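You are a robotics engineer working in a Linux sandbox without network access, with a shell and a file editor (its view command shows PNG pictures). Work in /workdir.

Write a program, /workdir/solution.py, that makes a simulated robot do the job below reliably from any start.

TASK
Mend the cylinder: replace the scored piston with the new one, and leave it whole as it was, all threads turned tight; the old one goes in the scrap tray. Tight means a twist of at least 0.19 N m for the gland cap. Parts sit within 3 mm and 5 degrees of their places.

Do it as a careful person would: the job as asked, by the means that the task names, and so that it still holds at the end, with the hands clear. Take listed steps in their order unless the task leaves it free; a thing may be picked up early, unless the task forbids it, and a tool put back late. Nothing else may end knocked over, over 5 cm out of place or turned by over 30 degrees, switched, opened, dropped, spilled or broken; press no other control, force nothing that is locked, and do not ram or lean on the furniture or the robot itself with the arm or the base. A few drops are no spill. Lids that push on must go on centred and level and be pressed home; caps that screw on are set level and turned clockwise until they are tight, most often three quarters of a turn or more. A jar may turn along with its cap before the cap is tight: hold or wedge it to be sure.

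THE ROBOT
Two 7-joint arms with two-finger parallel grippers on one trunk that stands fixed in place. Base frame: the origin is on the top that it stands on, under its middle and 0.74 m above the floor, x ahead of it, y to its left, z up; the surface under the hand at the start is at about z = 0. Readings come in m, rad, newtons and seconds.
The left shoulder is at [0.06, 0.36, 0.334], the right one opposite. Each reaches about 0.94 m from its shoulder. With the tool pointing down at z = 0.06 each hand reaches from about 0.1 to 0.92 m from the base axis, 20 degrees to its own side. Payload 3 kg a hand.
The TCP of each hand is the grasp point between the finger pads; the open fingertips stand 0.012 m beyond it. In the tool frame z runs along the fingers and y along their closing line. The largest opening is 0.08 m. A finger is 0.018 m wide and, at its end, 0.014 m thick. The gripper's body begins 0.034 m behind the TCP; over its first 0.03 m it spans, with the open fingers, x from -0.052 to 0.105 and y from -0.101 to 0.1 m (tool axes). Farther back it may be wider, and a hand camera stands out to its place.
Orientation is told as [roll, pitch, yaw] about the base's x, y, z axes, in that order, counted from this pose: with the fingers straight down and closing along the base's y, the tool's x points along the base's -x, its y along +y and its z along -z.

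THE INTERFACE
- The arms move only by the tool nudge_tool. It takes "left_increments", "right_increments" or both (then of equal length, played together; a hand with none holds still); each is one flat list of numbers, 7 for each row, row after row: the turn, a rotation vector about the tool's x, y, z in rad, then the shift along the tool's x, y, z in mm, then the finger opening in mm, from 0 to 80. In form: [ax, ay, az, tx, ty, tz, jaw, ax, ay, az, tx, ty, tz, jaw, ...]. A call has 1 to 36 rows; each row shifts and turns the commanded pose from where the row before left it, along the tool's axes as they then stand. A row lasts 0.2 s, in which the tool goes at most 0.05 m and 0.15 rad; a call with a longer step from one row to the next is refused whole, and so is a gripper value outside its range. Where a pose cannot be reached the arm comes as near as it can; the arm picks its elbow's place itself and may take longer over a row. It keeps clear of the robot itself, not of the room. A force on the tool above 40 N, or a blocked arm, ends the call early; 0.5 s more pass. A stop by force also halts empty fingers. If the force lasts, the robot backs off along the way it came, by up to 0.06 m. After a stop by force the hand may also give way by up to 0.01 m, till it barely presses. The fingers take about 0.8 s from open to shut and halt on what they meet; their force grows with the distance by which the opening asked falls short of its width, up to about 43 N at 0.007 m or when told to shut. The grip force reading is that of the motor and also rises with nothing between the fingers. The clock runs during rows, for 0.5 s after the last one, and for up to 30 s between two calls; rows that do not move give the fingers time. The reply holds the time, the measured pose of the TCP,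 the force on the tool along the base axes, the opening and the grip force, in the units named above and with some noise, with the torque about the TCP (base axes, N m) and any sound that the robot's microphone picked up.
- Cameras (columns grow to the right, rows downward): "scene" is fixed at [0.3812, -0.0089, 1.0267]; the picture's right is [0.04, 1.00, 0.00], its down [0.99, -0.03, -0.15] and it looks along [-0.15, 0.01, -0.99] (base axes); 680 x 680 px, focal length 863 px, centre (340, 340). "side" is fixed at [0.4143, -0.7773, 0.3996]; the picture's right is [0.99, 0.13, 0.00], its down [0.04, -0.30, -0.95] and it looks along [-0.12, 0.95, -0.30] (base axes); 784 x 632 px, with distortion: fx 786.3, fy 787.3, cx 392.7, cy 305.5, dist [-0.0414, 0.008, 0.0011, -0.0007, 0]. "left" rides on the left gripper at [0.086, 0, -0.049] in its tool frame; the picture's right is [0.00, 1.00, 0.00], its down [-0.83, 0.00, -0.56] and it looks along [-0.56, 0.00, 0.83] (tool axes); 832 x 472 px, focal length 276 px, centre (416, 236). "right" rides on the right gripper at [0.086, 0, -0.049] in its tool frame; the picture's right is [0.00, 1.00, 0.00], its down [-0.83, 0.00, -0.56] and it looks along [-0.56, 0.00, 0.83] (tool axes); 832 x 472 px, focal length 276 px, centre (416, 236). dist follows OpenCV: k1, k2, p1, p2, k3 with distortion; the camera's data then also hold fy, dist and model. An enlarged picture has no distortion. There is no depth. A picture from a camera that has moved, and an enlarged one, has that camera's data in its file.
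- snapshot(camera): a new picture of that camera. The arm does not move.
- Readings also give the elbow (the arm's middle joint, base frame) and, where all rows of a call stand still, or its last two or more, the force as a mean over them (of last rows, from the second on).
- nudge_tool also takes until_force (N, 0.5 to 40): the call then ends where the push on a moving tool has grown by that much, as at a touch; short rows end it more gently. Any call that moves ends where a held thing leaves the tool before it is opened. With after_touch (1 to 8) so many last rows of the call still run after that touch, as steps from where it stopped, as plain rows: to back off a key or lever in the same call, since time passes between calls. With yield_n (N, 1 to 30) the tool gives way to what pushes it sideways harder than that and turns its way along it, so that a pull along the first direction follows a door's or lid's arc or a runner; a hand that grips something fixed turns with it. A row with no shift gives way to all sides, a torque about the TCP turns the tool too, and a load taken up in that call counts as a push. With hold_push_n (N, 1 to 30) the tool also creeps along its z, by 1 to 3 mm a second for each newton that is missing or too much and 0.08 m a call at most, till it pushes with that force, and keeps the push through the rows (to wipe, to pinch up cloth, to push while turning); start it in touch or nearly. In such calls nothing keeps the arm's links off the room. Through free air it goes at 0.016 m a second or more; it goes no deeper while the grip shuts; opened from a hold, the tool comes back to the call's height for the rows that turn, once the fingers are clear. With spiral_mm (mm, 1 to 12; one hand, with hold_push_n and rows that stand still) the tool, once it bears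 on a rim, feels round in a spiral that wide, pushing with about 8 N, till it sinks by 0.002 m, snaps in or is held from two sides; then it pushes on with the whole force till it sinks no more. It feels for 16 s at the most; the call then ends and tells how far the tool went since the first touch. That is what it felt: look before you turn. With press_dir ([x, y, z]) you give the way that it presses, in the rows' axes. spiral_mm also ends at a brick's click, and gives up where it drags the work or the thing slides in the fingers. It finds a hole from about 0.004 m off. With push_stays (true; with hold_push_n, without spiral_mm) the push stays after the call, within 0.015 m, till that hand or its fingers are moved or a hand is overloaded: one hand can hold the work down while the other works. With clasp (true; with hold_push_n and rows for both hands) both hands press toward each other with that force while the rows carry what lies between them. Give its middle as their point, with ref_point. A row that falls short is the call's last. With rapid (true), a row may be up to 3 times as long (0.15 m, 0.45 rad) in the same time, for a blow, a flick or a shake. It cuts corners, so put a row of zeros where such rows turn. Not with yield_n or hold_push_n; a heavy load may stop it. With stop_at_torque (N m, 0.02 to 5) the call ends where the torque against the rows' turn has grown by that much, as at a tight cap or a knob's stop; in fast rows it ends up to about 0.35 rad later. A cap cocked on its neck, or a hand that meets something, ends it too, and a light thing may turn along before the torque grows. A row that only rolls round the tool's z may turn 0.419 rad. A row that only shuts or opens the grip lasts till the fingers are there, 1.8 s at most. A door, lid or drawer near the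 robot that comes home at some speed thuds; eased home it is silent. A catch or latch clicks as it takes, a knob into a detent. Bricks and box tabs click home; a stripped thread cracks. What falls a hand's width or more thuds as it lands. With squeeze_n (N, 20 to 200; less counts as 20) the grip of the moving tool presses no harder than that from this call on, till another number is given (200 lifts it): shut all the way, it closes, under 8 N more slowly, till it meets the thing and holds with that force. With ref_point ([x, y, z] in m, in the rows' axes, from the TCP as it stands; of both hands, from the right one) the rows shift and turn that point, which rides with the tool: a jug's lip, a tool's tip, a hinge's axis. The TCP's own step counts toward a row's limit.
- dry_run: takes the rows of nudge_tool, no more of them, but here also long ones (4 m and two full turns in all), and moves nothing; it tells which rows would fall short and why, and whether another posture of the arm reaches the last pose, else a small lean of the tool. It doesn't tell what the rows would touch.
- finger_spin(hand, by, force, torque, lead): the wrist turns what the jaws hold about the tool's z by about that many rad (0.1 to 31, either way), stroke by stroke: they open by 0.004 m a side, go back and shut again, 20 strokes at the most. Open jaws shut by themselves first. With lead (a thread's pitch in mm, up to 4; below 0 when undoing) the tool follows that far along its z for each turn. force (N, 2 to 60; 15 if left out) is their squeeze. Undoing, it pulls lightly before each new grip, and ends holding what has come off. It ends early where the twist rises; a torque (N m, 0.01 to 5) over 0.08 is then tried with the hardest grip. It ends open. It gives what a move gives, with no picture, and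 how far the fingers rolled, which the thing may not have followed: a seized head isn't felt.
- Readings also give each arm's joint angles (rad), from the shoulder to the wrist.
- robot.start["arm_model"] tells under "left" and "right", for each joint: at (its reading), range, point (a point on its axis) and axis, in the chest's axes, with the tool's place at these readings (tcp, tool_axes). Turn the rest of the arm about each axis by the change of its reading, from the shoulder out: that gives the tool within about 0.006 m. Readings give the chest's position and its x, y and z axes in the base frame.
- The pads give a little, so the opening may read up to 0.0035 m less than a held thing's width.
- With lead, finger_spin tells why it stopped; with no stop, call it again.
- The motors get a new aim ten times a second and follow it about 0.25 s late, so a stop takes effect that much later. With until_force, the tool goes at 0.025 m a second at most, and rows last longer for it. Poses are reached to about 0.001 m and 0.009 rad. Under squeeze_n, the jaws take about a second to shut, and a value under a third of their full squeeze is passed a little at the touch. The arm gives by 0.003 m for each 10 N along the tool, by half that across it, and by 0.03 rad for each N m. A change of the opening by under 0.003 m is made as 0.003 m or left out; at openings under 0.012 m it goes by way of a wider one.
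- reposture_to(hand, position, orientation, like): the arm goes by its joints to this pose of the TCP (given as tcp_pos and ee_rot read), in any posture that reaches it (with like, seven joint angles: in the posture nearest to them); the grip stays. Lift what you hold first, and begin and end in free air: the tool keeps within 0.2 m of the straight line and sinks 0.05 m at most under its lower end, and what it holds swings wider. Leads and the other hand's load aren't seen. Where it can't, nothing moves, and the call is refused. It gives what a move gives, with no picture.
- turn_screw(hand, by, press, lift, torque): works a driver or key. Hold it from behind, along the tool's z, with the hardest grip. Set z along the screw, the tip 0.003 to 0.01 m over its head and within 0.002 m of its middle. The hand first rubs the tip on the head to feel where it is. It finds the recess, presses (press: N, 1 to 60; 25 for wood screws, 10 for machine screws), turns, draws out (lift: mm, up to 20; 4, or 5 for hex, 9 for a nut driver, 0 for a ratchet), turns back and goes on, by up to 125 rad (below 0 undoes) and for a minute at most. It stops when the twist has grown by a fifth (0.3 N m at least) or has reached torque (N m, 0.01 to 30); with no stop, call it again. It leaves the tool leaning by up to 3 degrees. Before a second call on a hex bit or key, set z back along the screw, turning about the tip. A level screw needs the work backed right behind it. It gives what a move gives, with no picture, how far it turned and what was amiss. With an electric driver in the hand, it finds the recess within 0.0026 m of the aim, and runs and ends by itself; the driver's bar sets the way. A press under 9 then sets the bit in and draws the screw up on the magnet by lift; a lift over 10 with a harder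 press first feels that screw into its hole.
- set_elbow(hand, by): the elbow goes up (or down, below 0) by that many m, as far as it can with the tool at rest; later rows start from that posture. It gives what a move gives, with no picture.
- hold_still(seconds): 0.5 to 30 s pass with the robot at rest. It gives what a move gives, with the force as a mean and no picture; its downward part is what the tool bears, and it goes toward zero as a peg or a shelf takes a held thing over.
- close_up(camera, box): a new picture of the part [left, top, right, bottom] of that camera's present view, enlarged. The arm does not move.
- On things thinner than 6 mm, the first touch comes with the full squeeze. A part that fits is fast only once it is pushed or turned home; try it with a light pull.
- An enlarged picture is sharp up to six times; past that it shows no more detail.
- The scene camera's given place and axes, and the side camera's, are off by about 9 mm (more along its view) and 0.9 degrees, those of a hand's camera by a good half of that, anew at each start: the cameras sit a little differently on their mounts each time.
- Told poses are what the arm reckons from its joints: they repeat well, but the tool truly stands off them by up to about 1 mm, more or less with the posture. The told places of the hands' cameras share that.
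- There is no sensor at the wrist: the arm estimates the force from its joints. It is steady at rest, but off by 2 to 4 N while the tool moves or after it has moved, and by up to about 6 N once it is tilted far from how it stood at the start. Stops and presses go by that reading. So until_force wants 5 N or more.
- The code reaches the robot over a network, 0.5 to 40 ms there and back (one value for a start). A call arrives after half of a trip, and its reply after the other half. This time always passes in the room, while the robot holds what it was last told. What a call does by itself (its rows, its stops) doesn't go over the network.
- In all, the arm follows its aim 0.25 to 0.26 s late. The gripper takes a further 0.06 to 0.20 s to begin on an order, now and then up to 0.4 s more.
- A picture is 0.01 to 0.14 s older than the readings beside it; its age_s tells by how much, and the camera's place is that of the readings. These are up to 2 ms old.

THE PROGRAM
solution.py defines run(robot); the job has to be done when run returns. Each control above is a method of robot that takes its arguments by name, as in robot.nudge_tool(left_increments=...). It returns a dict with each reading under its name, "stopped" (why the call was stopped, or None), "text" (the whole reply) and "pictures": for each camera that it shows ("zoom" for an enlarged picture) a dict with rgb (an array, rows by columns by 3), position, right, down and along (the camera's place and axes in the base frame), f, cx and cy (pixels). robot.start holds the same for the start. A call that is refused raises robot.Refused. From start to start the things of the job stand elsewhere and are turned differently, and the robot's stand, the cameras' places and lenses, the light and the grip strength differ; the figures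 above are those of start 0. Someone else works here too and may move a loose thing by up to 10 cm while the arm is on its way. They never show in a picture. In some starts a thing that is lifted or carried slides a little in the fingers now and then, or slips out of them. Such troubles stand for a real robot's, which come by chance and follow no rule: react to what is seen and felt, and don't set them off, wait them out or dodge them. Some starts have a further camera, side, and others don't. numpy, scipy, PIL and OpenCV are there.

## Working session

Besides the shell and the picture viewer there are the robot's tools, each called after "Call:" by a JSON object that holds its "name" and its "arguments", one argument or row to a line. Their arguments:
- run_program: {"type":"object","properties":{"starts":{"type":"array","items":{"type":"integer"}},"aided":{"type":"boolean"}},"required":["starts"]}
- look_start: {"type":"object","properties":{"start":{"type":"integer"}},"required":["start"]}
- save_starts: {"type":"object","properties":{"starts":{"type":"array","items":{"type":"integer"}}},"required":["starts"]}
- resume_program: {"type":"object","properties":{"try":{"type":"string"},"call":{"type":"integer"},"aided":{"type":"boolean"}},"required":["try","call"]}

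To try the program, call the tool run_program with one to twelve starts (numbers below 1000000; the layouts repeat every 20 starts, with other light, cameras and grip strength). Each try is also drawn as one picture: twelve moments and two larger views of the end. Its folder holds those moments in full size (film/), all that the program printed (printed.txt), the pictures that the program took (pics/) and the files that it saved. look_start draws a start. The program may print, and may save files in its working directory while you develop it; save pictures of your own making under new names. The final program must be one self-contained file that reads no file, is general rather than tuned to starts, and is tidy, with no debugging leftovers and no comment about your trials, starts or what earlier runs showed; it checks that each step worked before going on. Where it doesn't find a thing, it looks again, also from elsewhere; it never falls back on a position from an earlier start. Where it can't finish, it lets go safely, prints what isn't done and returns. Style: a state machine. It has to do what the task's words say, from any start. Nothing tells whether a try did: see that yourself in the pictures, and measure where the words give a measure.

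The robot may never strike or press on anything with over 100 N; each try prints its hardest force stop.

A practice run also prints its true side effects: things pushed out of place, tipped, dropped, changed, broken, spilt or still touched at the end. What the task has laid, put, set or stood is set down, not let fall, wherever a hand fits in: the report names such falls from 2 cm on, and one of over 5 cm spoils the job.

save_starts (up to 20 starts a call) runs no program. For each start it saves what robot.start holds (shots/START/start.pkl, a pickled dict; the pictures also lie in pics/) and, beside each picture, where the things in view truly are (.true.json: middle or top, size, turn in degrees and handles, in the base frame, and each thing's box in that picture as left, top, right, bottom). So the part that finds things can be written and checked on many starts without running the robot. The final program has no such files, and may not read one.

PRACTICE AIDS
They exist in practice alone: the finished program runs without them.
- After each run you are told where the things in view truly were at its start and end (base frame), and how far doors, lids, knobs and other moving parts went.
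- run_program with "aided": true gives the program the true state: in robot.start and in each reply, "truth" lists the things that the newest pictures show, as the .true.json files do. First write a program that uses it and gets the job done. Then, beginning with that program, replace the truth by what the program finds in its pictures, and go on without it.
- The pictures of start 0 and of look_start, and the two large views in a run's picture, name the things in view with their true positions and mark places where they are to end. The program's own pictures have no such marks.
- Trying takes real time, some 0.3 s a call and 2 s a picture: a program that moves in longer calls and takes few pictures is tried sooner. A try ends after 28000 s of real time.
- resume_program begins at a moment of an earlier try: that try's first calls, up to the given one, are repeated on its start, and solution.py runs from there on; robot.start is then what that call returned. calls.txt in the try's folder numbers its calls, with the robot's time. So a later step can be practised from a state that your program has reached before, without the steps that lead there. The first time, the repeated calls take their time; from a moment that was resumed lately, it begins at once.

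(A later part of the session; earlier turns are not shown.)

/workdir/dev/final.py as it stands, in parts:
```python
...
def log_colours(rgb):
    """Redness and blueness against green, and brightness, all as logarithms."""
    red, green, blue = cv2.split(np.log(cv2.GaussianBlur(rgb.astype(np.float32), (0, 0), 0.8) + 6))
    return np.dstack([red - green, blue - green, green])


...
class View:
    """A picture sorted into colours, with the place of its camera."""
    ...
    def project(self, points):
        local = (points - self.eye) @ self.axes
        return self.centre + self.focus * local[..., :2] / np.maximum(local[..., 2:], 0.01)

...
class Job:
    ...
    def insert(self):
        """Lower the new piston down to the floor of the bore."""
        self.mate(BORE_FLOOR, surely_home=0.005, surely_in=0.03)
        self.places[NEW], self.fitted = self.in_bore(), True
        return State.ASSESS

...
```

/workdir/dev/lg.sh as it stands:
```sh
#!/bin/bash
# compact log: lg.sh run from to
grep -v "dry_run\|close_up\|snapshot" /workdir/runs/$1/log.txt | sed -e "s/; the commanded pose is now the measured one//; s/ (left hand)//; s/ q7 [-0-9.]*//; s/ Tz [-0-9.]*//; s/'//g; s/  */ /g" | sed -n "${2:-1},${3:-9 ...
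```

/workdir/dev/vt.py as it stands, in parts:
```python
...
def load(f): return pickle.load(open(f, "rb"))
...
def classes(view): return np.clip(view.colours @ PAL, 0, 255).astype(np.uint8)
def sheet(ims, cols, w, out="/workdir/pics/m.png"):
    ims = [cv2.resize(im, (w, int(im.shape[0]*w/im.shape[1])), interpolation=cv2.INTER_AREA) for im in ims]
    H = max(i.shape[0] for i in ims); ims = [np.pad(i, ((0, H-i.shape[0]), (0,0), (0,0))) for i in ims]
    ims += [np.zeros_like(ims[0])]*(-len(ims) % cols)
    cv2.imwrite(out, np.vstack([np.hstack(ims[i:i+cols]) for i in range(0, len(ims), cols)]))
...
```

Call:
{"name": "run_program", "arguments": {
  "starts": [140,141,142,143,144,145,146,147,148,149,153,154],
  "aided": true
}}

```text
start 140: the program ran to its end; ended at 230 s after 135 calls; force stops 0; side effects: none; picture: runs/026_start140/film.png
truly, at the start (base frame, m): new piston middle [0.381, -0.172, 0.047], turned 179.0 degrees; gland cap middle [0.285, 0.0, 0.087], turned -90.0 degrees; scored piston middle [0.285, 0.0, 0.073], turned -90.0 degrees; scrap tray top [0.32, 0.22, 0.004], turned -90.0 degrees; leaflet middle [0.601, -0.064, 0.133], turned -71.0 degrees; scrap tray middle [0.32, 0.22, 0.018], turned -90.0 degrees
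truly, at the end (base frame, m): new piston middle [0.285, 0.0, 0.073], turned 179.0 degrees; gland cap middle [0.285, 0.0, 0.087], turned -28.0 degrees; scored piston middle [0.342, 0.222, 0.051], turned -90.0 degrees; scrap tray top [0.32, 0.22, 0.004], turned -90.0 degrees; leaflet middle [0.601, -0.064, 0.133], turned -71.0 degrees; scrap tray middle [0.32, 0.22, 0.018], turned -90.0 degrees
TAKE: the gland cap is not where it was
Done: the new piston is in, the cap is tight and the scored piston is in the scrap tray.
prep asse meas asse unsc put_ asse take scra asse take inse asse take reco asse take seat tigh tw0.59 asse calls 135 t 229.8

start 141: the program ran to its end; ended at 307 s after 215 calls; force stops 0; side effects: none; picture: runs/026_start141/film.png
truly, at the start (base frame, m): new piston middle [0.256, -0.097, 0.047], turned 63.0 degrees; gland cap middle [0.335, 0.0, 0.087], turned -90.0 degrees; scored piston middle [0.335, 0.0, 0.073], turned -90.0 degrees; scrap tray top [0.37, 0.22, 0.004], turned -90.0 degrees; leaflet middle [0.623, -0.053, 0.133], turned -101.0 degrees; scrap tray middle [0.37, 0.22, 0.018], turned -90.0 degrees
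truly, at the end (base frame, m): new piston middle [0.335, 0.0, 0.073], turned 63.0 degrees; gland cap middle [0.335, 0.0, 0.087], turned -142.0 degrees; scored piston middle [0.37, 0.219, 0.051], turned -90.0 degrees; scrap tray top [0.37, 0.22, 0.004], turned -90.0 degrees; leaflet middle [0.623, -0.053, 0.133], turned -101.0 degrees; scrap tray middle [0.37, 0.22, 0.018], turned -90.0 degrees
TAKE: stopped in row 4 (left hand): the held thing left the tool; the commanded pose is now the measured one
Done: the new piston is in, the cap is tight and the scored piston is in the scrap tray.
prep asse meas asse unsc put_ asse take reco asse take scra asse take inse asse take seat tigh tw0.24 tw0.32 tw0.97 asse calls 215 t 306.5

start 142: the program ran to its end; ended at 247 s after 148 calls; force stops 0; side effects: none; picture: runs/026_start142/film.png
truly, at the start (base frame, m): new piston middle [0.226, -0.187, 0.047], turned -146.0 degrees; gland cap middle [0.285, 0.0, 0.087], turned -90.0 degrees; scored piston middle [0.285, 0.0, 0.073], turned -90.0 degrees; scrap tray top [0.32, 0.22, 0.004], turned -90.0 degrees; leaflet middle [0.557, -0.1, 0.133], turned -107.0 degrees; scrap tray middle [0.32, 0.22, 0.018], turned -90.0 degrees
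truly, at the end (base frame, m): new piston middle [0.285, 0.0, 0.073], turned -146.0 degrees; gland cap middle [0.285, 0.0, 0.087], turned -75.0 degrees; scored piston middle [0.341, 0.193, 0.051], turned -90.0 degrees; scrap tray top [0.32, 0.22, 0.004], turned -90.0 degrees; leaflet middle [0.557, -0.1, 0.133], turned -107.0 degrees; scrap tray middle [0.32, 0.22, 0.018], turned -90.0 degrees
TAKE: stopped in row 5 (left hand): the held thing left the tool; the commanded pose is now the measured one
Done: the new piston is in, the cap is tight and the scored piston is in the scrap tray.
prep asse meas asse unsc put_ asse take reco asse take scra asse take inse asse take seat tigh tw0.16 tw0.52 asse calls 148 t 246.8

start 143: the program ran to its end; ended at 256 s after 154 calls; force stops 0; side effects: none; picture: runs/026_start143/film.png
truly, at the start (base frame, m): new piston middle [0.276, -0.196, 0.047], turned 123.0 degrees; gland cap middle [0.335, -0.05, 0.087], turned -90.0 degrees; scored piston middle [0.335, -0.05, 0.073], turned -90.0 degrees; scrap tray top [0.37, 0.17, 0.004], turned -90.0 degrees; leaflet middle [0.594, -0.019, 0.133], turned -75.0 degrees; scrap tray middle [0.37, 0.17, 0.018], turned -90.0 degrees
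truly, at the end (base frame, m): new piston middle [0.335, -0.05, 0.073], turned 124.0 degrees; gland cap middle [0.335, -0.05, 0.087], turned -69.0 degrees; scored piston middle [0.371, 0.174, 0.051], turned -91.0 degrees; scrap tray top [0.37, 0.17, 0.004], turned -90.0 degrees; leaflet middle [0.594, -0.019, 0.133], turned -75.0 degrees; scrap tray middle [0.37, 0.17, 0.018], turned -90.0 degrees
TAKE: stopped in row 4 (left hand): the held thing left the tool; the commanded pose is now the measured one
TAKE: the gland cap is not where it was
Done: the new piston is in, the cap is tight and the scored piston is in the scrap tray.
prep asse meas asse unsc put_ asse take scra asse take reco asse take inse asse take reco asse take seat tigh tw0.44 asse calls 154 t 255.6

start 144: the program ran to its end; ended at 260 s after 157 calls; force stops 0; side effects: none; picture: runs/026_start144/film.png
truly, at the start (base frame, m): new piston middle [0.174, -0.254, 0.047], turned -82.0 degrees; gland cap middle [0.285, -0.1, 0.087], turned -90.0 degrees; scored piston middle [0.285, -0.1, 0.073], turned -90.0 degrees; scrap tray top [0.32, 0.12, 0.004], turned -90.0 degrees; leaflet middle [0.555, -0.104, 0.133], turned -77.0 degrees; scrap tray middle [0.32, 0.12, 0.018], turned -90.0 degrees
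truly, at the end (base frame, m): new piston middle [0.285, -0.1, 0.073], turned -80.0 degrees; gland cap middle [0.285, -0.1, 0.087], turned -139.0 degrees; scored piston middle [0.321, 0.125, 0.051], turned -90.0 degrees; scrap tray top [0.32, 0.12, 0.004], turned -90.0 degrees; leaflet middle [0.555, -0.104, 0.133], turned -77.0 degrees; scrap tray middle [0.32, 0.12, 0.018], turned -90.0 degrees
Done: the new piston is in, the cap is tight and the scored piston is in the scrap tray.
prep asse meas asse unsc put_ asse take scra asse take inse asse take seat tigh tw0.44 asse calls 157 t 259.3

start 145: the program ran to its end; ended at 238 s after 139 calls; force stops 0; side effects: none; picture: runs/026_start145/film.png
truly, at the start (base frame, m): new piston middle [0.34, -0.274, 0.047], turned -86.0 degrees; gland cap middle [0.235, -0.1, 0.087], turned -90.0 degrees; scored piston middle [0.235, -0.1, 0.073], turned -90.0 degrees; scrap tray top [0.27, 0.12, 0.004], turned -90.0 degrees; leaflet middle [0.54, -0.179, 0.133], turned -99.0 degrees
truly, at the end (base frame, m): new piston middle [0.235, -0.1, 0.073], turned -86.0 degrees; gland cap middle [0.235, -0.1, 0.087], turned -101.0 degrees; scored piston middle [0.27, 0.124, 0.051], turned -90.0 degrees; scrap tray top [0.27, 0.12, 0.004], turned -90.0 degrees; scrap tray middle [0.27, 0.12, 0.018], turned -90.0 degrees; leaflet middle [0.54, -0.179, 0.133], turned -99.0 degrees
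Done: the new piston is in, the cap is tight and the scored piston is in the scrap tray.
prep asse meas asse unsc put_ asse take scra asse take inse asse take seat tigh tw0.29 tw0.38 tw0.81 asse calls 139 t 237.3

start 146: the program ran to its end; ended at 271 s after 291 calls; force stops 0; side effects: none; picture: runs/026_start146/film.png
truly, at the start (base frame, m): new piston middle [0.286, -0.237, 0.047], turned -153.0 degrees; gland cap middle [0.285, 0.0, 0.087], turned -90.0 degrees; scored piston middle [0.285, 0.0, 0.073], turned -90.0 degrees; scrap tray top [0.32, 0.22, 0.004], turned -90.0 degrees; leaflet middle [0.6, 0.05, 0.133], turned -106.0 degrees; scrap tray middle [0.32, 0.22, 0.018], turned -90.0 degrees
truly, at the end (base frame, m): new piston middle [0.286, -0.237, 0.047], turned -153.0 degrees; gland cap middle [0.285, 0.0, 0.115], turned 1.0 degrees; scored piston middle [0.285, 0.0, 0.073], turned -90.0 degrees; scrap tray top [0.32, 0.22, 0.004], turned -90.0 degrees; scrap tray middle [0.32, 0.22, 0.018], turned -90.0 degrees; leaflet middle [0.6, 0.05, 0.133], turned -106.0 degrees
UNSCREW: stopped in row 3 (left hand): the held thing left the tool; the commanded pose is now the measured one
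UNSCREW: the cap is not on the cylinder
UNSCREW: the cap is not on the cylinder
UNSCREW: the cap is not on the cylinder
UNSCREW: the cap is not on the cylinder
UNSCREW: the cap is not on the cylinder
UNSCREW: the cap is not on the cylinder
UNSCREW: the cap is not on the cylinder
UNSCREW: the cap is not on the cylinder
UNSCREW: the cap is not on the cylinder
UNSCREW: the cap is not on the cylinder
UNSCREW: the cap is not on the cylinder
UNSCREW: the cap is not on the cylinder
UNSCREW: the cap is not on the cylinder
UNSCREW: the cap is not on the cylinder
UNSCREW: the cap is not on the cylinder
UNSCREW: the cap is not on the cylinder
UNSCREW: the cap is not on the cylinder
UNSCREW: the cap is not on the cylinder
UNSCREW: the cap is not on the cylinder
UNSCREW: the cap is not on the cylinder
UNSCREW: the cap is not on the cylinder
UNSCREW: the cap is not on the cylinder
UNSCREW: the cap is not on the cylinder
UNSCREW: the cap is not on the cylinder
UNSCREW: the cap is not on the cylinder
UNSCREW: the cap is not on the cylinder
UNSCREW: the cap is not on the cylinder
UNSCREW: the cap is not on the cylinder
UNSCREW: the cap is not on the cylinder
Not finished: the scored piston is not in the scrap tray; the new piston is not in the cylinder; the cap has not been put back and tightened.
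prep asse meas asse unsc reco asse unsc reco asse unsc reco asse unsc reco asse unsc reco asse unsc reco asse unsc reco asse unsc reco asse unsc reco asse unsc reco asse unsc reco asse unsc reco asse unsc reco asse unsc reco asse unsc reco asse unsc reco asse unsc reco asse unsc reco asse unsc reco asse unsc reco asse unsc reco asse unsc reco asse unsc reco asse unsc reco asse unsc reco asse unsc reco asse unsc reco asse unsc reco asse unsc reco asse unsc reco reco calls 291 t 271.0

start 147: the program ran to its end; ended at 230 s after 134 calls; force stops 0; side effects: none; picture: runs/026_start147/film.png
truly, at the start (base frame, m): new piston middle [0.313, -0.177, 0.047], turned 158.0 degrees; gland cap middle [0.335, -0.05, 0.087], turned -90.0 degrees; scored piston middle [0.335, -0.05, 0.073], turned -90.0 degrees; scrap tray top [0.37, 0.17, 0.004], turned -90.0 degrees; leaflet middle [0.644, 0.017, 0.133], turned -92.0 degrees; scrap tray middle [0.37, 0.17, 0.018], turned -90.0 degrees
truly, at the end (base frame, m): new piston middle [0.335, -0.05, 0.073], turned 158.0 degrees; gland cap middle [0.335, -0.05, 0.087], turned -65.0 degrees; scored piston middle [0.374, 0.174, 0.051], turned -90.0 degrees; scrap tray top [0.37, 0.17, 0.004], turned -90.0 degrees; scrap tray middle [0.37, 0.17, 0.018], turned -90.0 degrees; leaflet middle [0.644, 0.017, 0.133], turned -92.0 degrees
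Done: the new piston is in, the cap is tight and the scored piston is in the scrap tray.
prep asse meas asse unsc put_ asse take scra asse take inse asse take seat tigh tw0.37 tw0.71 asse calls 134 t 229.1

start 148: the program ran to its end; ended at 255 s after 140 calls; force stops 0; side effects: none; picture: runs/026_start148/film.png
truly, at the start (base frame, m): new piston middle [0.373, -0.07, 0.047], turned 2.0 degrees; gland cap middle [0.285, 0.05, 0.087], turned -90.0 degrees; scored piston middle [0.285, 0.05, 0.073], turned -90.0 degrees; scrap tray top [0.32, 0.27, 0.004], turned -90.0 degrees; leaflet middle [0.556, 0.114, 0.133], turned -90.0 degrees; scrap tray middle [0.32, 0.27, 0.018], turned -90.0 degrees
truly, at the end (base frame, m): new piston middle [0.285, 0.05, 0.073], turned 5.0 degrees; gland cap middle [0.285, 0.05, 0.087], turned -34.0 degrees; scored piston middle [0.34, 0.243, 0.051], turned -90.0 degrees; scrap tray top [0.32, 0.27, 0.004], turned -90.0 degrees; leaflet middle [0.556, 0.114, 0.133], turned -90.0 degrees
TAKE: the gland cap is not where it was
Done: the new piston is in, the cap is tight and the scored piston is in the scrap tray.
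prep asse meas asse unsc put_ asse take scra asse take inse asse take reco asse take seat tigh tw1.01 asse calls 140 t 254.3

start 149: the program ran to its end; ended at 226 s after 126 calls; force stops 0; side effects: none; picture: runs/026_start149/film.png
truly, at the start (base frame, m): new piston middle [0.363, -0.161, 0.047], turned 96.0 degrees; gland cap middle [0.335, -0.05, 0.087], turned -90.0 degrees; scored piston middle [0.335, -0.05, 0.073], turned -90.0 degrees; scrap tray top [0.37, 0.17, 0.004], turned -90.0 degrees; leaflet middle [0.593, -0.168, 0.133], turned -93.0 degrees
truly, at the end (base frame, m): new piston middle [0.335, -0.05, 0.073], turned 96.0 degrees; gland cap middle [0.335, -0.05, 0.087], turned -66.0 degrees; scored piston middle [0.369, 0.173, 0.051], turned -91.0 degrees; scrap tray top [0.37, 0.17, 0.004], turned -90.0 degrees; scrap tray middle [0.37, 0.17, 0.018], turned -90.0 degrees; leaflet middle [0.593, -0.168, 0.133], turned -93.0 degrees
Done: the new piston is in, the cap is tight and the scored piston is in the scrap tray.
prep asse meas asse unsc put_ asse take scra asse take inse asse take seat tigh tw0.51 asse calls 126 t 225.3

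start 153: the program ran to its end; ended at 687 s after 521 calls; force stops 0; side effects: none; picture: runs/026_start153/film.png
truly, at the start (base frame, m): new piston middle [0.23, -0.202, 0.047], turned 123.0 degrees; gland cap middle [0.335, -0.05, 0.087], turned -90.0 degrees; scored piston middle [0.335, -0.05, 0.073], turned -90.0 degrees; scrap tray top [0.37, 0.17, 0.004], turned -90.0 degrees; leaflet middle [0.513, -0.179, 0.133], turned -92.0 degrees; scrap tray middle [0.37, 0.17, 0.018], turned -90.0 degrees
truly, at the end (base frame, m): new piston middle [0.335, -0.05, 0.073], turned -104.0 degrees; gland cap middle [0.335, -0.05, 0.087], turned -35.0 degrees; scored piston middle [0.373, 0.174, 0.051], turned -91.0 degrees; scrap tray top [0.37, 0.17, 0.004], turned -90.0 degrees; leaflet middle [0.513, -0.179, 0.133], turned -92.0 degrees; scrap tray middle [0.37, 0.17, 0.018], turned -90.0 degrees
TAKE: stopped in row 8 (left hand): the held thing left the tool; the commanded pose is now the measured one
TAKE: stopped in row 5 (left hand): the held thing left the tool; the commanded pose is now the measured one
The new piston is not on the table: feeling for it in the bore.
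TAKE: the fingers missed the new piston
TAKE: stopped in row 4 (left hand): the held thing left the tool; the commanded pose is now the measured one
TAKE: stopped in row 4 (left hand): the held thing left the tool; the commanded pose is now the measured one
TAKE: stopped in row 5 (left hand): the held thing left the tool; the commanded pose is now the measured one
TAKE: stopped in row 6 (left hand): the held thing left the tool; the commanded pose is now the measured one
TAKE: the gland cap is not where it was
Done: the new piston is in, the cap is tight and the scored piston is in the scrap tray.
prep asse meas asse unsc put_ asse take scra asse take reco asse take reco asse take reco asse take put_ asse take reco asse take reco asse take put_ asse take reco asse take reco asse take put_ asse take put_ asse take inse asse take reco asse take seat tigh tw0.01 tw0.01 tw0.32 tw0.42 asse calls 521 t 686.7

start 154: the program ran to its end; ended at 227 s after 131 calls; force stops 0; side effects: none; picture: runs/026_start154/film.png
truly, at the start (base frame, m): new piston middle [0.249, -0.195, 0.047], turned 17.0 degrees; gland cap middle [0.235, -0.1, 0.087], turned -90.0 degrees; scored piston middle [0.235, -0.1, 0.073], turned -90.0 degrees; scrap tray top [0.27, 0.12, 0.004], turned -90.0 degrees; leaflet middle [0.521, -0.02, 0.133], turned -83.0 degrees; scrap tray middle [0.27, 0.12, 0.018], turned -90.0 degrees
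truly, at the end (base frame, m): new piston middle [0.235, -0.1, 0.073], turned 16.0 degrees; gland cap middle [0.235, -0.1, 0.087], turned -51.0 degrees; scored piston middle [0.271, 0.124, 0.051], turned -90.0 degrees; scrap tray top [0.27, 0.12, 0.004], turned -90.0 degrees; leaflet middle [0.521, -0.02, 0.133], turned -83.0 degrees; scrap tray middle [0.27, 0.12, 0.018], turned -90.0 degrees
Done: the new piston is in, the cap is tight and the scored piston is in the scrap tray.
prep asse meas asse unsc put_ asse take scra asse take inse asse take seat tigh tw0.21 tw0.73 asse calls 131 t 226.4
```

```bash
cd /workdir; dev/lg.sh 026_start146 25 70 230; ls runs/026_start146 | head -40
```

```text
27 l t 47.9 [0.2847, -0.0002, 0.0924] [0.0, 0.002, 0.793] F [-2.7, 1.3, -1.4] op 0.0545 37.4 
28 l t 52.1 [0.2864, -0.0003, 0.0928] [0.002, 0.002, 1.967] F [-0.4, 0.7, -1.1] op 0.0653 0.1 
29 l {squeeze_n: 200} t 53.5 [0.2854, -0.0006, 0.0928] [0.0, 0.002, 1.972] F [-3.0, 1.5, -0.3] op 0.0545 36.9 
30 l t 56.7 [0.2845, -0.0003, 0.094] [0.0, 0.002, 0.785] F [-4.0, 2.1, -1.6] op 0.0545 36.9 
31 l t 60.2 [0.2854, -0.0002, 0.0939] [-0.002, 0.005, 1.964] F [-0.6, -0.3, -1.2] op 0.0653 0.0 
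32 l {squeeze_n: 200} t 61.6 [0.2852, -0.0004, 0.0939] [0.0, 0.005, 1.967] F [-4.1, 0.0, -0.5] op 0.0545 37.0 
33 l t 64.8 [0.2852, -0.0006, 0.095] [0.002, 0.003, 0.791] F [-5.0, 0.7, -2.2] op 0.0545 36.8 
34 l {until_force: 10} t 66.5 [0.2865, -0.0006, 0.1025] [0.0, 0.004, 0.784] F [-0.9, -0.1, -3.9] op 0.0545 36.7 
35 l t 67.7 [0.2859, -0.0005, 0.1521] [0.0, 0.004, 0.782] F [-1.4, 1.5, -2.4] op 0.0391 0.0 stopped in row 3: the held thing left the tool 
 !!! gland cap world [0.287 0. 0.099] -> [0.285 0. 0.115] rel [-0.001 0. 0.003] -> [0. 0.001 0.037] tilt 15 yaw 1.0
 XXX Trouble(stopped in row 3: the held thing left the tool)
== recover wanted None cpu 3.6
36 l t 68.5 [0.2859, -0.0005, 0.152] [0.0, 0.004, 0.782] F [-1.4, 1.6, -2.4] op 0.0 27.3 
== assess wanted None cpu 3.6
37 l t 71.4 [0.2999, -0.0298, 0.3605] [0.0, 0.18, -0.002] F [-1.3, 0.1, -2.3] op 0.0798 0.1 
 cap_on_cylinder foot [ 0.2829 -0.0008 0.1122] axis [0. 0. 1.] tilt 0 score 0.75 
 fit_level new piston foot [ 0.2865 -0.2384 0. ] axis [0. 0. 1.] tilt 0 score 0.83 centre [ 0.2865 -0.2384 0.047 ]
== unscrew wanted None cpu 4.4
41 l t 74.4 [0.2865, -0.0004, 0.1474] [-0.002, 0.0, 0.0] F [0.7, 0.8, -0.4] op 0.0798 0.0 
 cap_on_cylinder foot [0.313 0.014 0.0627] axis [0. 0. 1.] tilt 0 score 0.30 
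 XXX Trouble(the cap is not on the cylinder)
== recover wanted None cpu 4.8
44 l t 75.5 [0.2865, -0.0004, 0.1475] [0.0, 0.0, 0.0] F [0.8, 0.7, -0.4] op 0.0798 0.0 
== assess wanted None cpu 4.8
45 l t 77.7 [0.299, -0.0297, 0.3599] [0.0, 0.176, 0.0] F [-0.2, 0.9, -2.3] op 0.0798 0.1 
 cap_on_cylinder foot [ 0.2828 -0.0009 0.1138] axis [0. 0. 1.] tilt 0 score 0.75 
 fit_level new piston foot [ 0.2869 -0.2384 0. ] axis [0. 0. 1.] tilt 0 score 0.82 centre [ 0.2869 -0.2384 0.047 ]
== unscrew wanted None cpu 5.6
49 l t 80.7 [0.2852, -0.0003, 0.147] [0.0, 0.002, 0.0] F [-0.8, 0.8, -0.5] op 0.0798 0.0 
 cap_on_cylinder foot [ 0.3294 -0.0193 0.0717] axis [0. 0. 1.] tilt 0 score 0.37 
 XXX Trouble(the cap is not on the cylinder)
== recover wanted None cpu 6.1
52 l t 81.9 [0.2852, -0.0003, 0.1471] [0.0, 0.002, 0.0] F [-0.9, 0.9, -0.4] op 0.0798 0.0 
== assess wanted None cpu 6.1
53 l t 84.1 [0.2998, -0.0301, 0.36] [0.0, 0.178, 0.0] F [0.3, 0.9, -2.4] op 0.0798 0.1 
 cap_on_cylinder foot [ 0.2823 -0.0011 0.116 ] axis [0. 0. 1.] tilt 0 score 0.75 
 fit_level new piston foot [ 0.2867 -0.2384 0. ] axis [0. 0. 1.] tilt 0 score 0.80 centre [ 0.2867 -0.2384 0.047 ]
== unscrew wanted None cpu 6.9
57 l t 87.1 [0.2865, -0.0009, 0.1466] [0.0, 0.0, 0.0] F [0.3, 0.9, 1.3] op 0.0798 0.1 
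 cap_on_cylinder foot [0.3147 0.0149 0.0617] axis [0. 0. 1.] tilt 0 score 0.30 
 XXX Trouble(the cap is not on the cylinder)
== recover wanted None cpu 7.2
60 l t 88.2 [0.2865, -0.0009, 0.1467] [0.0, 0.0, 0.0] F [0.2, 1.0, 1.1] op 0.0798 0.0 
61 l t 89.0 [0.2865, -0.0009, 0.1467] [0.0, 0.0, 0.0] F [0.4, 1.0, 1.3] op 0.0798 0.0 
== assess wanted None cpu 7.2
62 l t 91.1 [0.2986, -0.0299, 0.3607] [0.0, 0.182, -0.002] F [-0.8, 0.2, -1.7] op 0.0798 0.1 
calls.txt
film
film.png
log.txt
pics
printed.txt
solution.py
v003_assess.pkl
v004_assess.pkl
v007_measure.pkl
v008_measure.pkl
v010_measure.pkl
v011_measure.pkl
v012_measure.pkl
v013_measure.pkl
v015_assess.pkl
v016_assess.pkl
v017_assess.pkl
v019_unscrew.pkl
v020_unscrew.pkl
v038_assess.pkl
v039_assess.pkl
v040_assess.pkl
v042_unscrew.pkl
v043_unscrew.pkl
v046_assess.pkl
v047_assess.pkl
v048_assess.pkl
v050_unscrew.pkl
v051_unscrew.pkl
v054_assess.pkl
v055_assess.pkl
v056_assess.pkl
v058_unscrew.pkl
v059_unscrew.pkl
v063_assess.pkl
v064_assess.pkl
v065_assess.pkl
v067_unscrew.pkl
v068_unscrew.pkl
```

```bash
cd /workdir && cat dev/show.py; python3 dev/show.py 026_start146:38:62
```

```text
"""show.py run first_call last_call [cols]: the pictures of a stretch of a run, cropped to the middle if zoomed"""
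import sys; sys.path.insert(0,'/workdir/dev')
from vt import *
ims=[]
for spec in sys.argv[1:]:
    run,a,b=spec.split(':'); d='/workdir/runs/'+run
    fs=sorted(glob.glob(d+'/v*.pkl'))
    mat=np.median(log_colours(load(fs[0])["cam"]["rgb"][:236]),axis=(0,1))
    for f in fs:
        n=int(os.path.basename(f)[1:4])
        if int(a)<=n<=int(b):
            v=load(f); view=View(v['cam'],mat,np.zeros(6)); im=v['cam']['rgb'][:,:,::-1].copy(); cl=classes(view)
            im=np.hstack([im[:,130:702],cl[:,130:702]]); cv2.putText(im,f'{run} {n}',(5,30),0,1,(255,0,255),2); ims.append(im)
sheet(ims,3,640)
```

View /workdir/pics/m.png

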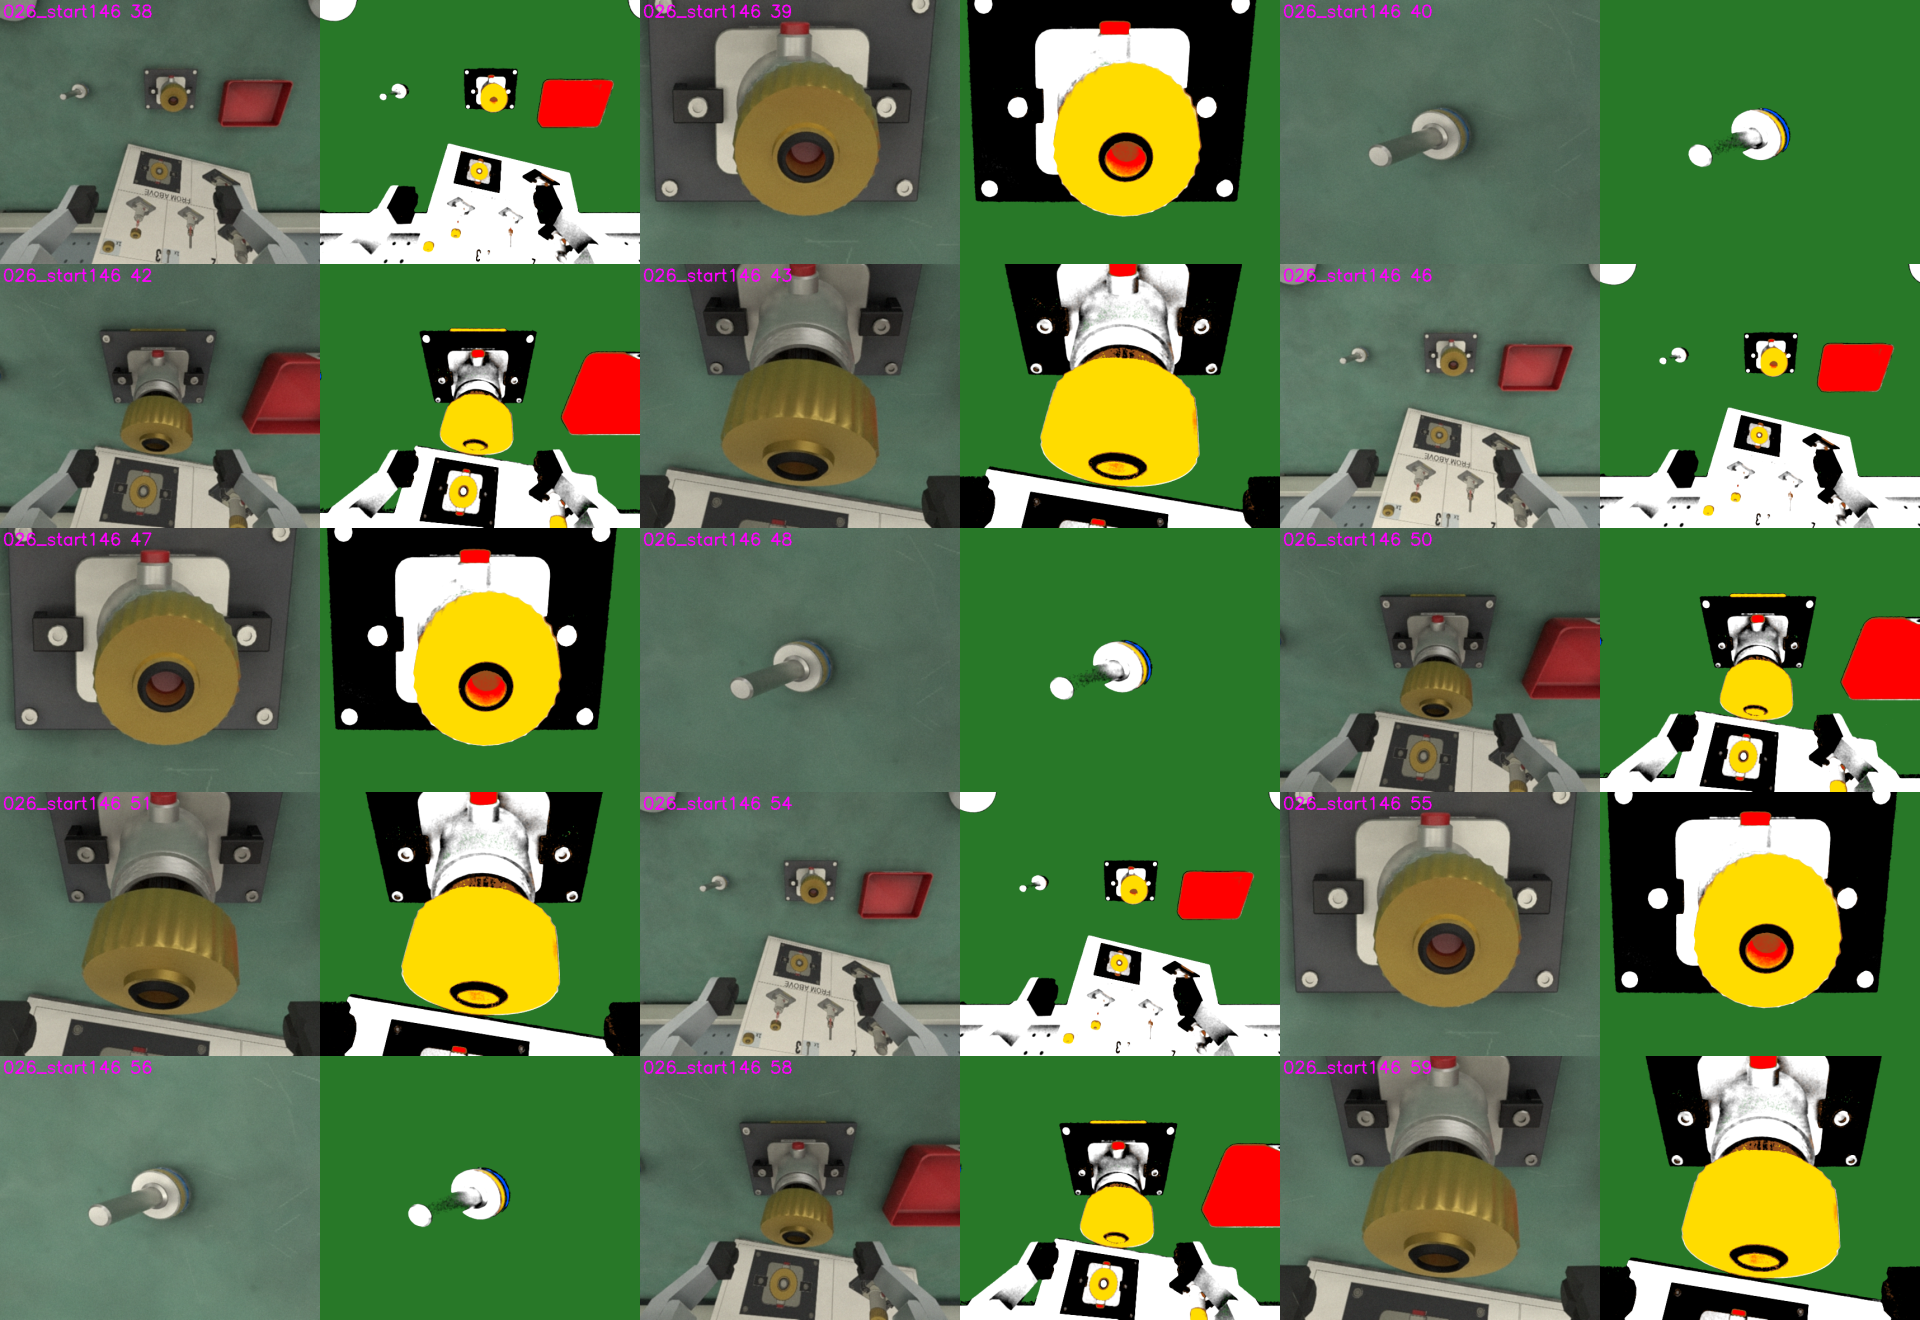

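View /workdir/runs/026_start146/film.png

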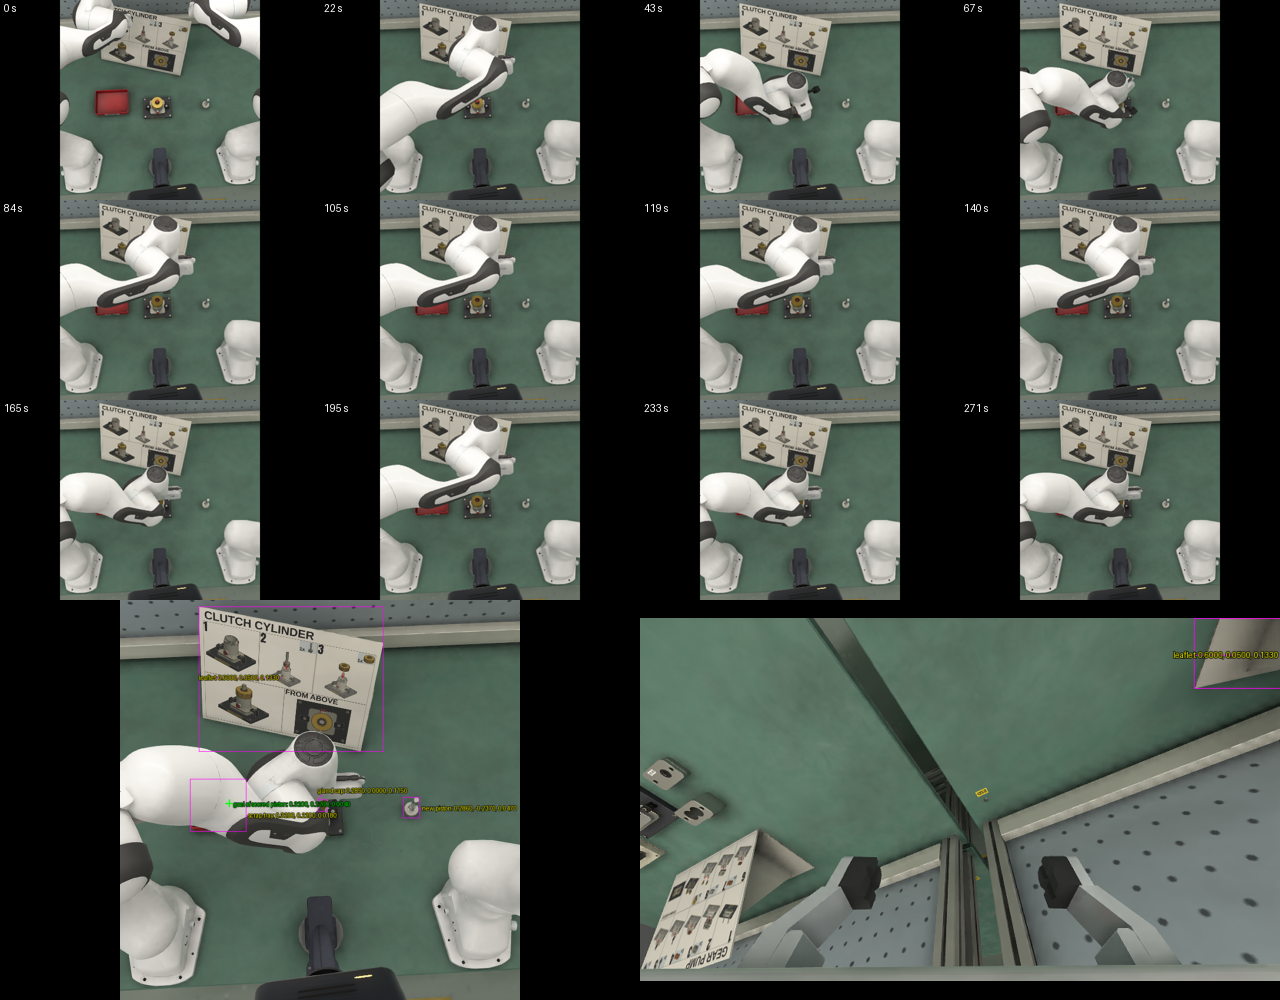

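```bash
cd /workdir && grep -n "==\|XXX\|!!!\|fit_\|choose" runs/026_start153/log.txt | sed -n '18,100p' | sed -e "s/; the commanded pose is now the measured one//; s/  */ /g" | cut -c1-200
```

```text
85:== assess wanted scored piston cpu 5.2
91: fit_level gland cap foot [ 0.1784 -0.0391 0. ] axis [0. 0. 1.] tilt 0 score 0.90 centre [ 0.1784 -0.0391 0.014 ]
94: fit_level new piston foot [ 0.229 -0.2013 0. ] axis [0. 0. 1.] tilt 0 score 0.82 centre [ 0.229 -0.2013 0.047 ]
95:== take wanted new piston cpu 6.2
97: choose cost 0.00 pos [ 0.229 -0.2013 0.08 ] yaw 0.00 pitch 0.00 grip (0.08, 0.014) then None 
101: fit_level new piston foot [ 0.2303 -0.2014 0. ] axis [0. 0. 1.] tilt 0 score 0.84 centre [ 0.2303 -0.2014 0.047 ]
107: !!! new piston world [ 0.23 -0.202 0.047] -> [ 0.244 -0.117 0.014] rel [ 0.001 -0. 0.033] -> [-0.013 0.084 0.202] tilt 99 yaw 180.0
108: XXX Trouble('stopped in row 8 (left hand): the held thing left the tool')
109:== recover wanted new piston cpu 6.7
111:== assess wanted new piston cpu 6.7
117: fit_level gland cap foot [ 0.1785 -0.0394 0. ] axis [0. 0. 1.] tilt 0 score 0.90 centre [ 0.1785 -0.0394 0.014 ]
120: fit_level new piston foot [ 0.2373 -0.1599 0. ] axis [0. 0. 1.] tilt 0 score 0.19 centre [ 0.2373 -0.1599 0.047 ]
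122: fit_level new piston foot [ 0.3175 -0.0686 0. ] axis [0. 0. 1.] tilt 0 score 0.27 centre [ 0.3175 -0.0686 0.047 ]
124: fit_level new piston foot [ 0.322 -0.0297 0. ] axis [0. 0. 1.] tilt 0 score 0.29 centre [ 0.322 -0.0297 0.047 ]
126: fit_level new piston foot [ 0.3573 -0.0297 0. ] axis [0. 0. 1.] tilt 0 score 0.17 centre [ 0.3573 -0.0297 0.047 ]
128: fit_level new piston foot [ 0.2358 -0.1104 0. ] axis [0. 0. 1.] tilt 0 score 0.22 centre [ 0.2358 -0.1104 0.047 ]
129: fit_fallen new piston foot [ 0.2493 -0.167 0.0349] axis [ 0.52 0.76 -0.38] tilt 112 score 0.33 centre [ 0.2739 -0.1312 0.0169]
130: fit_fallen new piston foot [ 0.3202 -0.0716 0.0032] axis [-0.26 0.08 0.96] tilt 16 score 0.62 centre [ 0.3078 -0.0676 0.0484]
131: fit_fallen new piston foot [ 0.3198 -0.0227 -0.0053] axis [-0.22 0.03 0.98] tilt 13 score 0.64 centre [ 0.3096 -0.0215 0.0406]
132: fit_fallen new piston foot [ 0.3628 -0.0244 -0.0073] axis [-0.28 -0.04 0.96] tilt 16 score 0.71 centre [ 0.3498 -0.0262 0.0378]
133: fit_fallen new piston foot [ 0.2408 -0.09 0.0009] axis [0.55 0.15 0.82] tilt 35 score 0.24 centre [ 0.2668 -0.0832 0.0394]
138: fit_level new piston foot [ 0.2365 -0.1474 0. ] axis [0. 0. 1.] tilt 0 score 0.40 centre [ 0.2365 -0.1474 0.047 ]
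140: fit_level new piston foot [ 0.3263 -0.0281 0. ] axis [0. 0. 1.] tilt 0 score 0.24 centre [ 0.3263 -0.0281 0.047 ]
142: fit_level new piston foot [ 0.3567 -0.0576 0. ] axis [0. 0. 1.] tilt 0 score 0.26 centre [ 0.3567 -0.0576 0.047 ]
144: fit_level new piston foot [ 0.3162 -0.0615 0. ] axis [0. 0. 1.] tilt 0 score 0.28 centre [ 0.3162 -0.0615 0.047 ]
146: fit_level new piston foot [ 0.2557 -0.0946 0. ] axis [0. 0. 1.] tilt 0 score 0.20 centre [ 0.2557 -0.0946 0.047 ]
147: fit_fallen new piston foot [ 0.2358 -0.1614 0.0163] axis [ 0.16 0.98 -0.14] tilt 98 score 0.81 centre [ 0.2434 -0.1155 0.0099]
148: fit_fallen new piston foot [ 0.3151 -0.0067 -0.0215] axis [-0.1 -0.31 0.94] tilt 19 score 0.73 centre [ 0.3102 -0.0213 0.0229]
149: fit_fallen new piston foot [ 0.3608 -0.0765 -0.0087] axis [-0.17 -0.24 0.96] tilt 17 score 0.68 centre [ 0.3528 -0.0876 0.0362]
150: fit_fallen new piston foot [ 0.3136 -0.0707 0.0122] axis [-0.07 -0.2 0.98] tilt 12 score 0.82 centre [ 0.3104 -0.0803 0.0581]
151: fit_fallen new piston foot [ 0.2385 -0.0869 0.0038] axis [ 0.66 -0.07 0.75] tilt 41 score 0.24 centre [ 0.2694 -0.0904 0.0391]
156: fit_level new piston foot [ 0.2302 -0.1778 0. ] axis [0. 0. 1.] tilt 0 score 0.17 centre [ 0.2302 -0.1778 0.047 ]
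158: fit_level new piston foot [ 0.3139 -0.0333 0. ] axis [0. 0. 1.] tilt 0 score 0.23 centre [ 0.3139 -0.0333 0.047 ]
160: fit_level new piston foot [ 0.3549 -0.0332 0. ] axis [0. 0. 1.] tilt 0 score 0.22 centre [ 0.3549 -0.0332 0.047 ]
162: fit_level new piston foot [0.5322 0.0145 0. ] axis [0. 0. 1.] tilt 0 score 0.17 centre [0.5322 0.0145 0.047 ]
164: fit_level new piston foot [ 0.3168 -0.0778 0. ] axis [0. 0. 1.] tilt 0 score 0.14 centre [ 0.3168 -0.0778 0.047 ]
165: fit_fallen new piston foot [ 0.2296 -0.1825 0.027 ] axis [-0.03 0.15 -0.99] tilt 171 score 0.38 centre [ 0.2284 -0.1753 -0.0194]
166: fit_fallen new piston foot [ 0.3104 -0.0362 -0.0022] axis [0.02 0.55 0.83] tilt 34 score 0.77 centre [ 0.3116 -0.0103 0.037 ]
167: fit_fallen new piston foot [ 0.3572 -0.0421 -0.0003] axis [-0.02 0.57 0.82] tilt 34 score 0.79 centre [ 0.3562 -0.0155 0.0385]
168: fit_fallen new piston foot [ 0.5417 0.0122 -0.0044] axis [-0.36 0.45 0.81] tilt 35 score 0.60 centre [0.5245 0.0334 0.0339]
169: fit_fallen new piston foot [ 0.309 -0.0933 0.0059] axis [0.02 0.6 0.8 ] tilt 37 score 0.64 centre [ 0.3101 -0.0652 0.0435]
174: fit_level new piston foot [ 0.2305 -0.1597 0. ] axis [0. 0. 1.] tilt 0 score 0.18 centre [ 0.2305 -0.1597 0.047 ]
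176: fit_level new piston foot [ 0.3542 -0.0682 0. ] axis [0. 0. 1.] tilt 0 score 0.34 centre [ 0.3542 -0.0682 0.047 ]
178: fit_level new piston foot [ 0.3147 -0.0287 0. ] axis [0. 0. 1.] tilt 0 score 0.32 centre [ 0.3147 -0.0287 0.047 ]
180: fit_level new piston foot [ 0.3549 -0.0257 0. ] axis [0. 0. 1.] tilt 0 score 0.32 centre [ 0.3549 -0.0257 0.047 ]
182: fit_level new piston foot [ 0.2395 -0.085 0. ] axis [0. 0. 1.] tilt 0 score 0.11 centre [ 0.2395 -0.085 0.047 ]
183: fit_fallen new piston foot [ 0.2288 -0.1687 0.0018] axis [ 0.14 0.97 -0.19] tilt 101 score 0.81 centre [ 0.2352 -0.123 -0.0071]
184: fit_jointly new piston foot [ 0.2356 -0.1617 0.0215] axis [ 0.15 0.98 -0.16] tilt 99 score 0.78 centre [ 0.2426 -0.1158 0.0142]
185: fit_fallen new piston foot [ 0.3522 -0.0796 -0.0085] axis [0.1 0.15 0.98] tilt 11 score 0.66 centre [ 0.3571 -0.0725 0.0377]
186: fit_fallen new piston foot [ 0.3125 -0.0195 0.0534] axis [0.17 0.08 0.98] tilt 11 score 0.70 centre [ 0.3207 -0.0157 0.0996]
187: fit_fallen new piston foot [ 0.3497 -0.0256 -0.0142] axis [0.1 0.09 0.99] tilt 8 score 0.64 centre [ 0.3544 -0.0214 0.0324]
188: fit_fallen new piston foot [ 0.238 -0.0943 0.0028] axis [0.28 0.19 0.94] tilt 20 score 0.50 centre [ 0.2512 -0.0852 0.047 ]
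189:== take wanted new piston cpu 23.8
191: choose cost 12.89 pos [ 0.2372 -0.1509 0.0198] yaw -1.72 pitch 0.36 grip (0.011, 0.036) then None 
195: fit_level new piston foot [ 0.2363 -0.1608 0.0215] axis [ 0.16 0.98 -0.16] tilt 99 score 0.83 centre [ 0.2436 -0.115 0.0142]
201: XXX Trouble('stopped in row 5 (left hand): the held thing left the tool')
202:== recover wanted new piston cpu 24.4
205:== assess wanted new piston cpu 24.4
211: fit_level gland cap foot [ 0.1782 -0.0394 0. ] axis [0. 0. 1.] tilt 0 score 0.91 centre [ 0.1782 -0.0394 0.014 ]
214: fit_level new piston foot [ 0.2386 -0.1615 0. ] axis [0. 0. 1.] tilt 0 score 0.19 centre [ 0.2386 -0.1615 0.047 ]
216: fit_level new piston foot [ 0.3371 -0.0701 0. ] axis [0. 0. 1.] tilt 0 score 0.31 centre [ 0.3371 -0.0701 0.047 ]
218: fit_level new piston foot [ 0.3232 -0.0292 0. ] axis [0. 0. 1.] tilt 0 score 0.28 centre [ 0.3232 -0.0292 0.047 ]
220: fit_level new piston foot [ 0.3569 -0.0299 0. ] axis [0. 0. 1.] tilt 0 score 0.17 centre [ 0.3569 -0.0299 0.047 ]
222: fit_level new piston foot [ 0.236 -0.0955 0. ] axis [0. 0. 1.] tilt 0 score 0.20 centre [ 0.236 -0.0955 0.047 ]
223: fit_fallen new piston foot [ 0.2244 -0.1669 0.0175] axis [ 0.74 0.64 -0.21] tilt 102 score 0.29 centre [ 0.2591 -0.1368 0.0074]
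224: fit_fallen new piston foot [ 0.3147 -0.0715 0.014 ] axis [-0.24 0.08 0.97] tilt 15 score 0.64 centre [ 0.3033 -0.0679 0.0594]
225: fit_fallen new piston foot [ 0.3186 -0.0251 0.0043] axis [-0.24 0.03 0.97] tilt 14 score 0.62 centre [ 0.3074 -0.0235 0.05 ]
226: fit_fallen new piston foot [ 0.3607 -0.0258 -0.0051] axis [-0.27 -0.01 0.96] tilt 16 score 0.68 centre [ 0.348 -0.0263 0.0401]
227: fit_fallen new piston foot [ 0.2392 -0.0897 0. ] axis [0.55 0.15 0.82] tilt 35 score 0.24 centre [ 0.2653 -0.0828 0.0385]
232: fit_level new piston foot [ 0.2537 -0.127 0. ] axis [0. 0. 1.] tilt 0 score 0.23 centre [ 0.2537 -0.127 0.047 ]
234: fit_level new piston foot [ 0.3567 -0.0601 0. ] axis [0. 0. 1.] tilt 0 score 0.26 centre [ 0.3567 -0.0601 0.047 ]
236: fit_level new piston foot [ 0.3159 -0.0645 0. ] axis [0. 0. 1.] tilt 0 score 0.27 centre [ 0.3159 -0.0645 0.047 ]
238: fit_level new piston foot [ 0.3179 -0.0235 0. ] axis [0. 0. 1.] tilt 0 score 0.16 centre [ 0.3179 -0.0235 0.047 ]
240: fit_level new piston foot [ 0.3629 -0.0359 0. ] axis [0. 0. 1.] tilt 0 score 0.22 centre [ 0.3629 -0.0359 0.047 ]
241: fit_fallen new piston foot [ 0.2364 -0.1635 0.0198] axis [ 0.11 0.96 -0.26] tilt 105 score 0.77 centre [ 0.2413 -0.1184 0.0075]
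242: fit_fallen new piston foot [ 0.3603 -0.0651 0.0022] axis [-0.11 -0.41 0.91] tilt 25 score 0.78 centre [ 0.355 -0.0844 0.0447]
243: fit_fallen new piston foot [ 0.3139 -0.0639 0.0055] axis [-0.05 -0.4 0.92] tilt 24 score 0.79 centre [ 0.3113 -0.0825 0.0485]
244: fit_fallen new piston foot [ 0.3134 -0.0211 0.0128] axis [-0.04 -0.44 0.9 ] tilt 26 score 0.71 centre [ 0.3115 -0.0415 0.055 ]
245: fit_fallen new piston foot [ 0.3759 -0.0028 0.0079] axis [-0.25 -0.41 0.88] tilt 29 score 0.22 centre [ 0.3639 -0.0218 0.0491]
250: fit_level new piston foot [ 0.23 -0.1763 0. ] axis [0. 0. 1.] tilt 0 score 0.18 centre [ 0.23 -0.1763 0.047 ]
252: fit_level new piston foot [ 0.3145 -0.0332 0. ] axis [0. 0. 1.] tilt 0 score 0.26 centre [ 0.3145 -0.0332 0.047 ]
254: fit_level new piston foot [ 0.3581 -0.0389 0. ] axis [0. 0. 1.] tilt 0 score 0.23 centre [ 0.3581 -0.0389 0.047 ]
256: fit_level new piston foot [0.5981 0.0165 0. ] axis [0. 0. 1.] tilt 0 score 0.13 centre [0.5981 0.0165 0.047 ]
```

```bash
cd /workdir && grep -n "snapshot\|close_up" runs/026_start153/log.txt | sed -n '/^20[0-9]/,$p' | head -40 | awk -F: '{print $2}' | awk '{printf "%s%s ", $1, substr($2,1,1)}'; echo; cat > /tmp/d.py <<'EOF'
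import sys; sys.path.insert(0,'/workdir/dev')
from vt import *
d='/workdir/runs/026_start153'
fs=sorted(glob.glob(d+'/v*.pkl')); mat=np.median(log_colours(load(fs[0])["cam"]["rgb"][:236]),axis=(0,1))
ims=[]
for f in fs:
    n=int(os.path.basename(f)[1:4])
    if 90<n<185:
        v=load(f); c=v['cam']
        if c['f']>300:
            view=View(c,mat,np.zeros(6)); p=view.project(np.array([0.238,-0.15,0.018]))
            if abs(p[0]-416)<60 and abs(p[1]-236)<60:
                im=np.hstack([c['rgb'][100:372,280:552,::-1],classes(view)[100:372,280:552]]).copy(); cv2.putText(im,str(n),(5,25),0,0.8,(255,0,255),2); ims.append(im)
sheet(ims,3,544)
EOF
python3 /tmp/d.py
```

```text
124s 125c 126c 127c 128c 129c 130c 131c 132c 135s 136c 137c 138c 139c 140c 143s 144c 145c 146c 147c 148c 151s 152c 153c 154c 155c 156c 159s 160c 161c 162c 163c 164c 173s 174c 175c 176c 177c 178c 179c 
```

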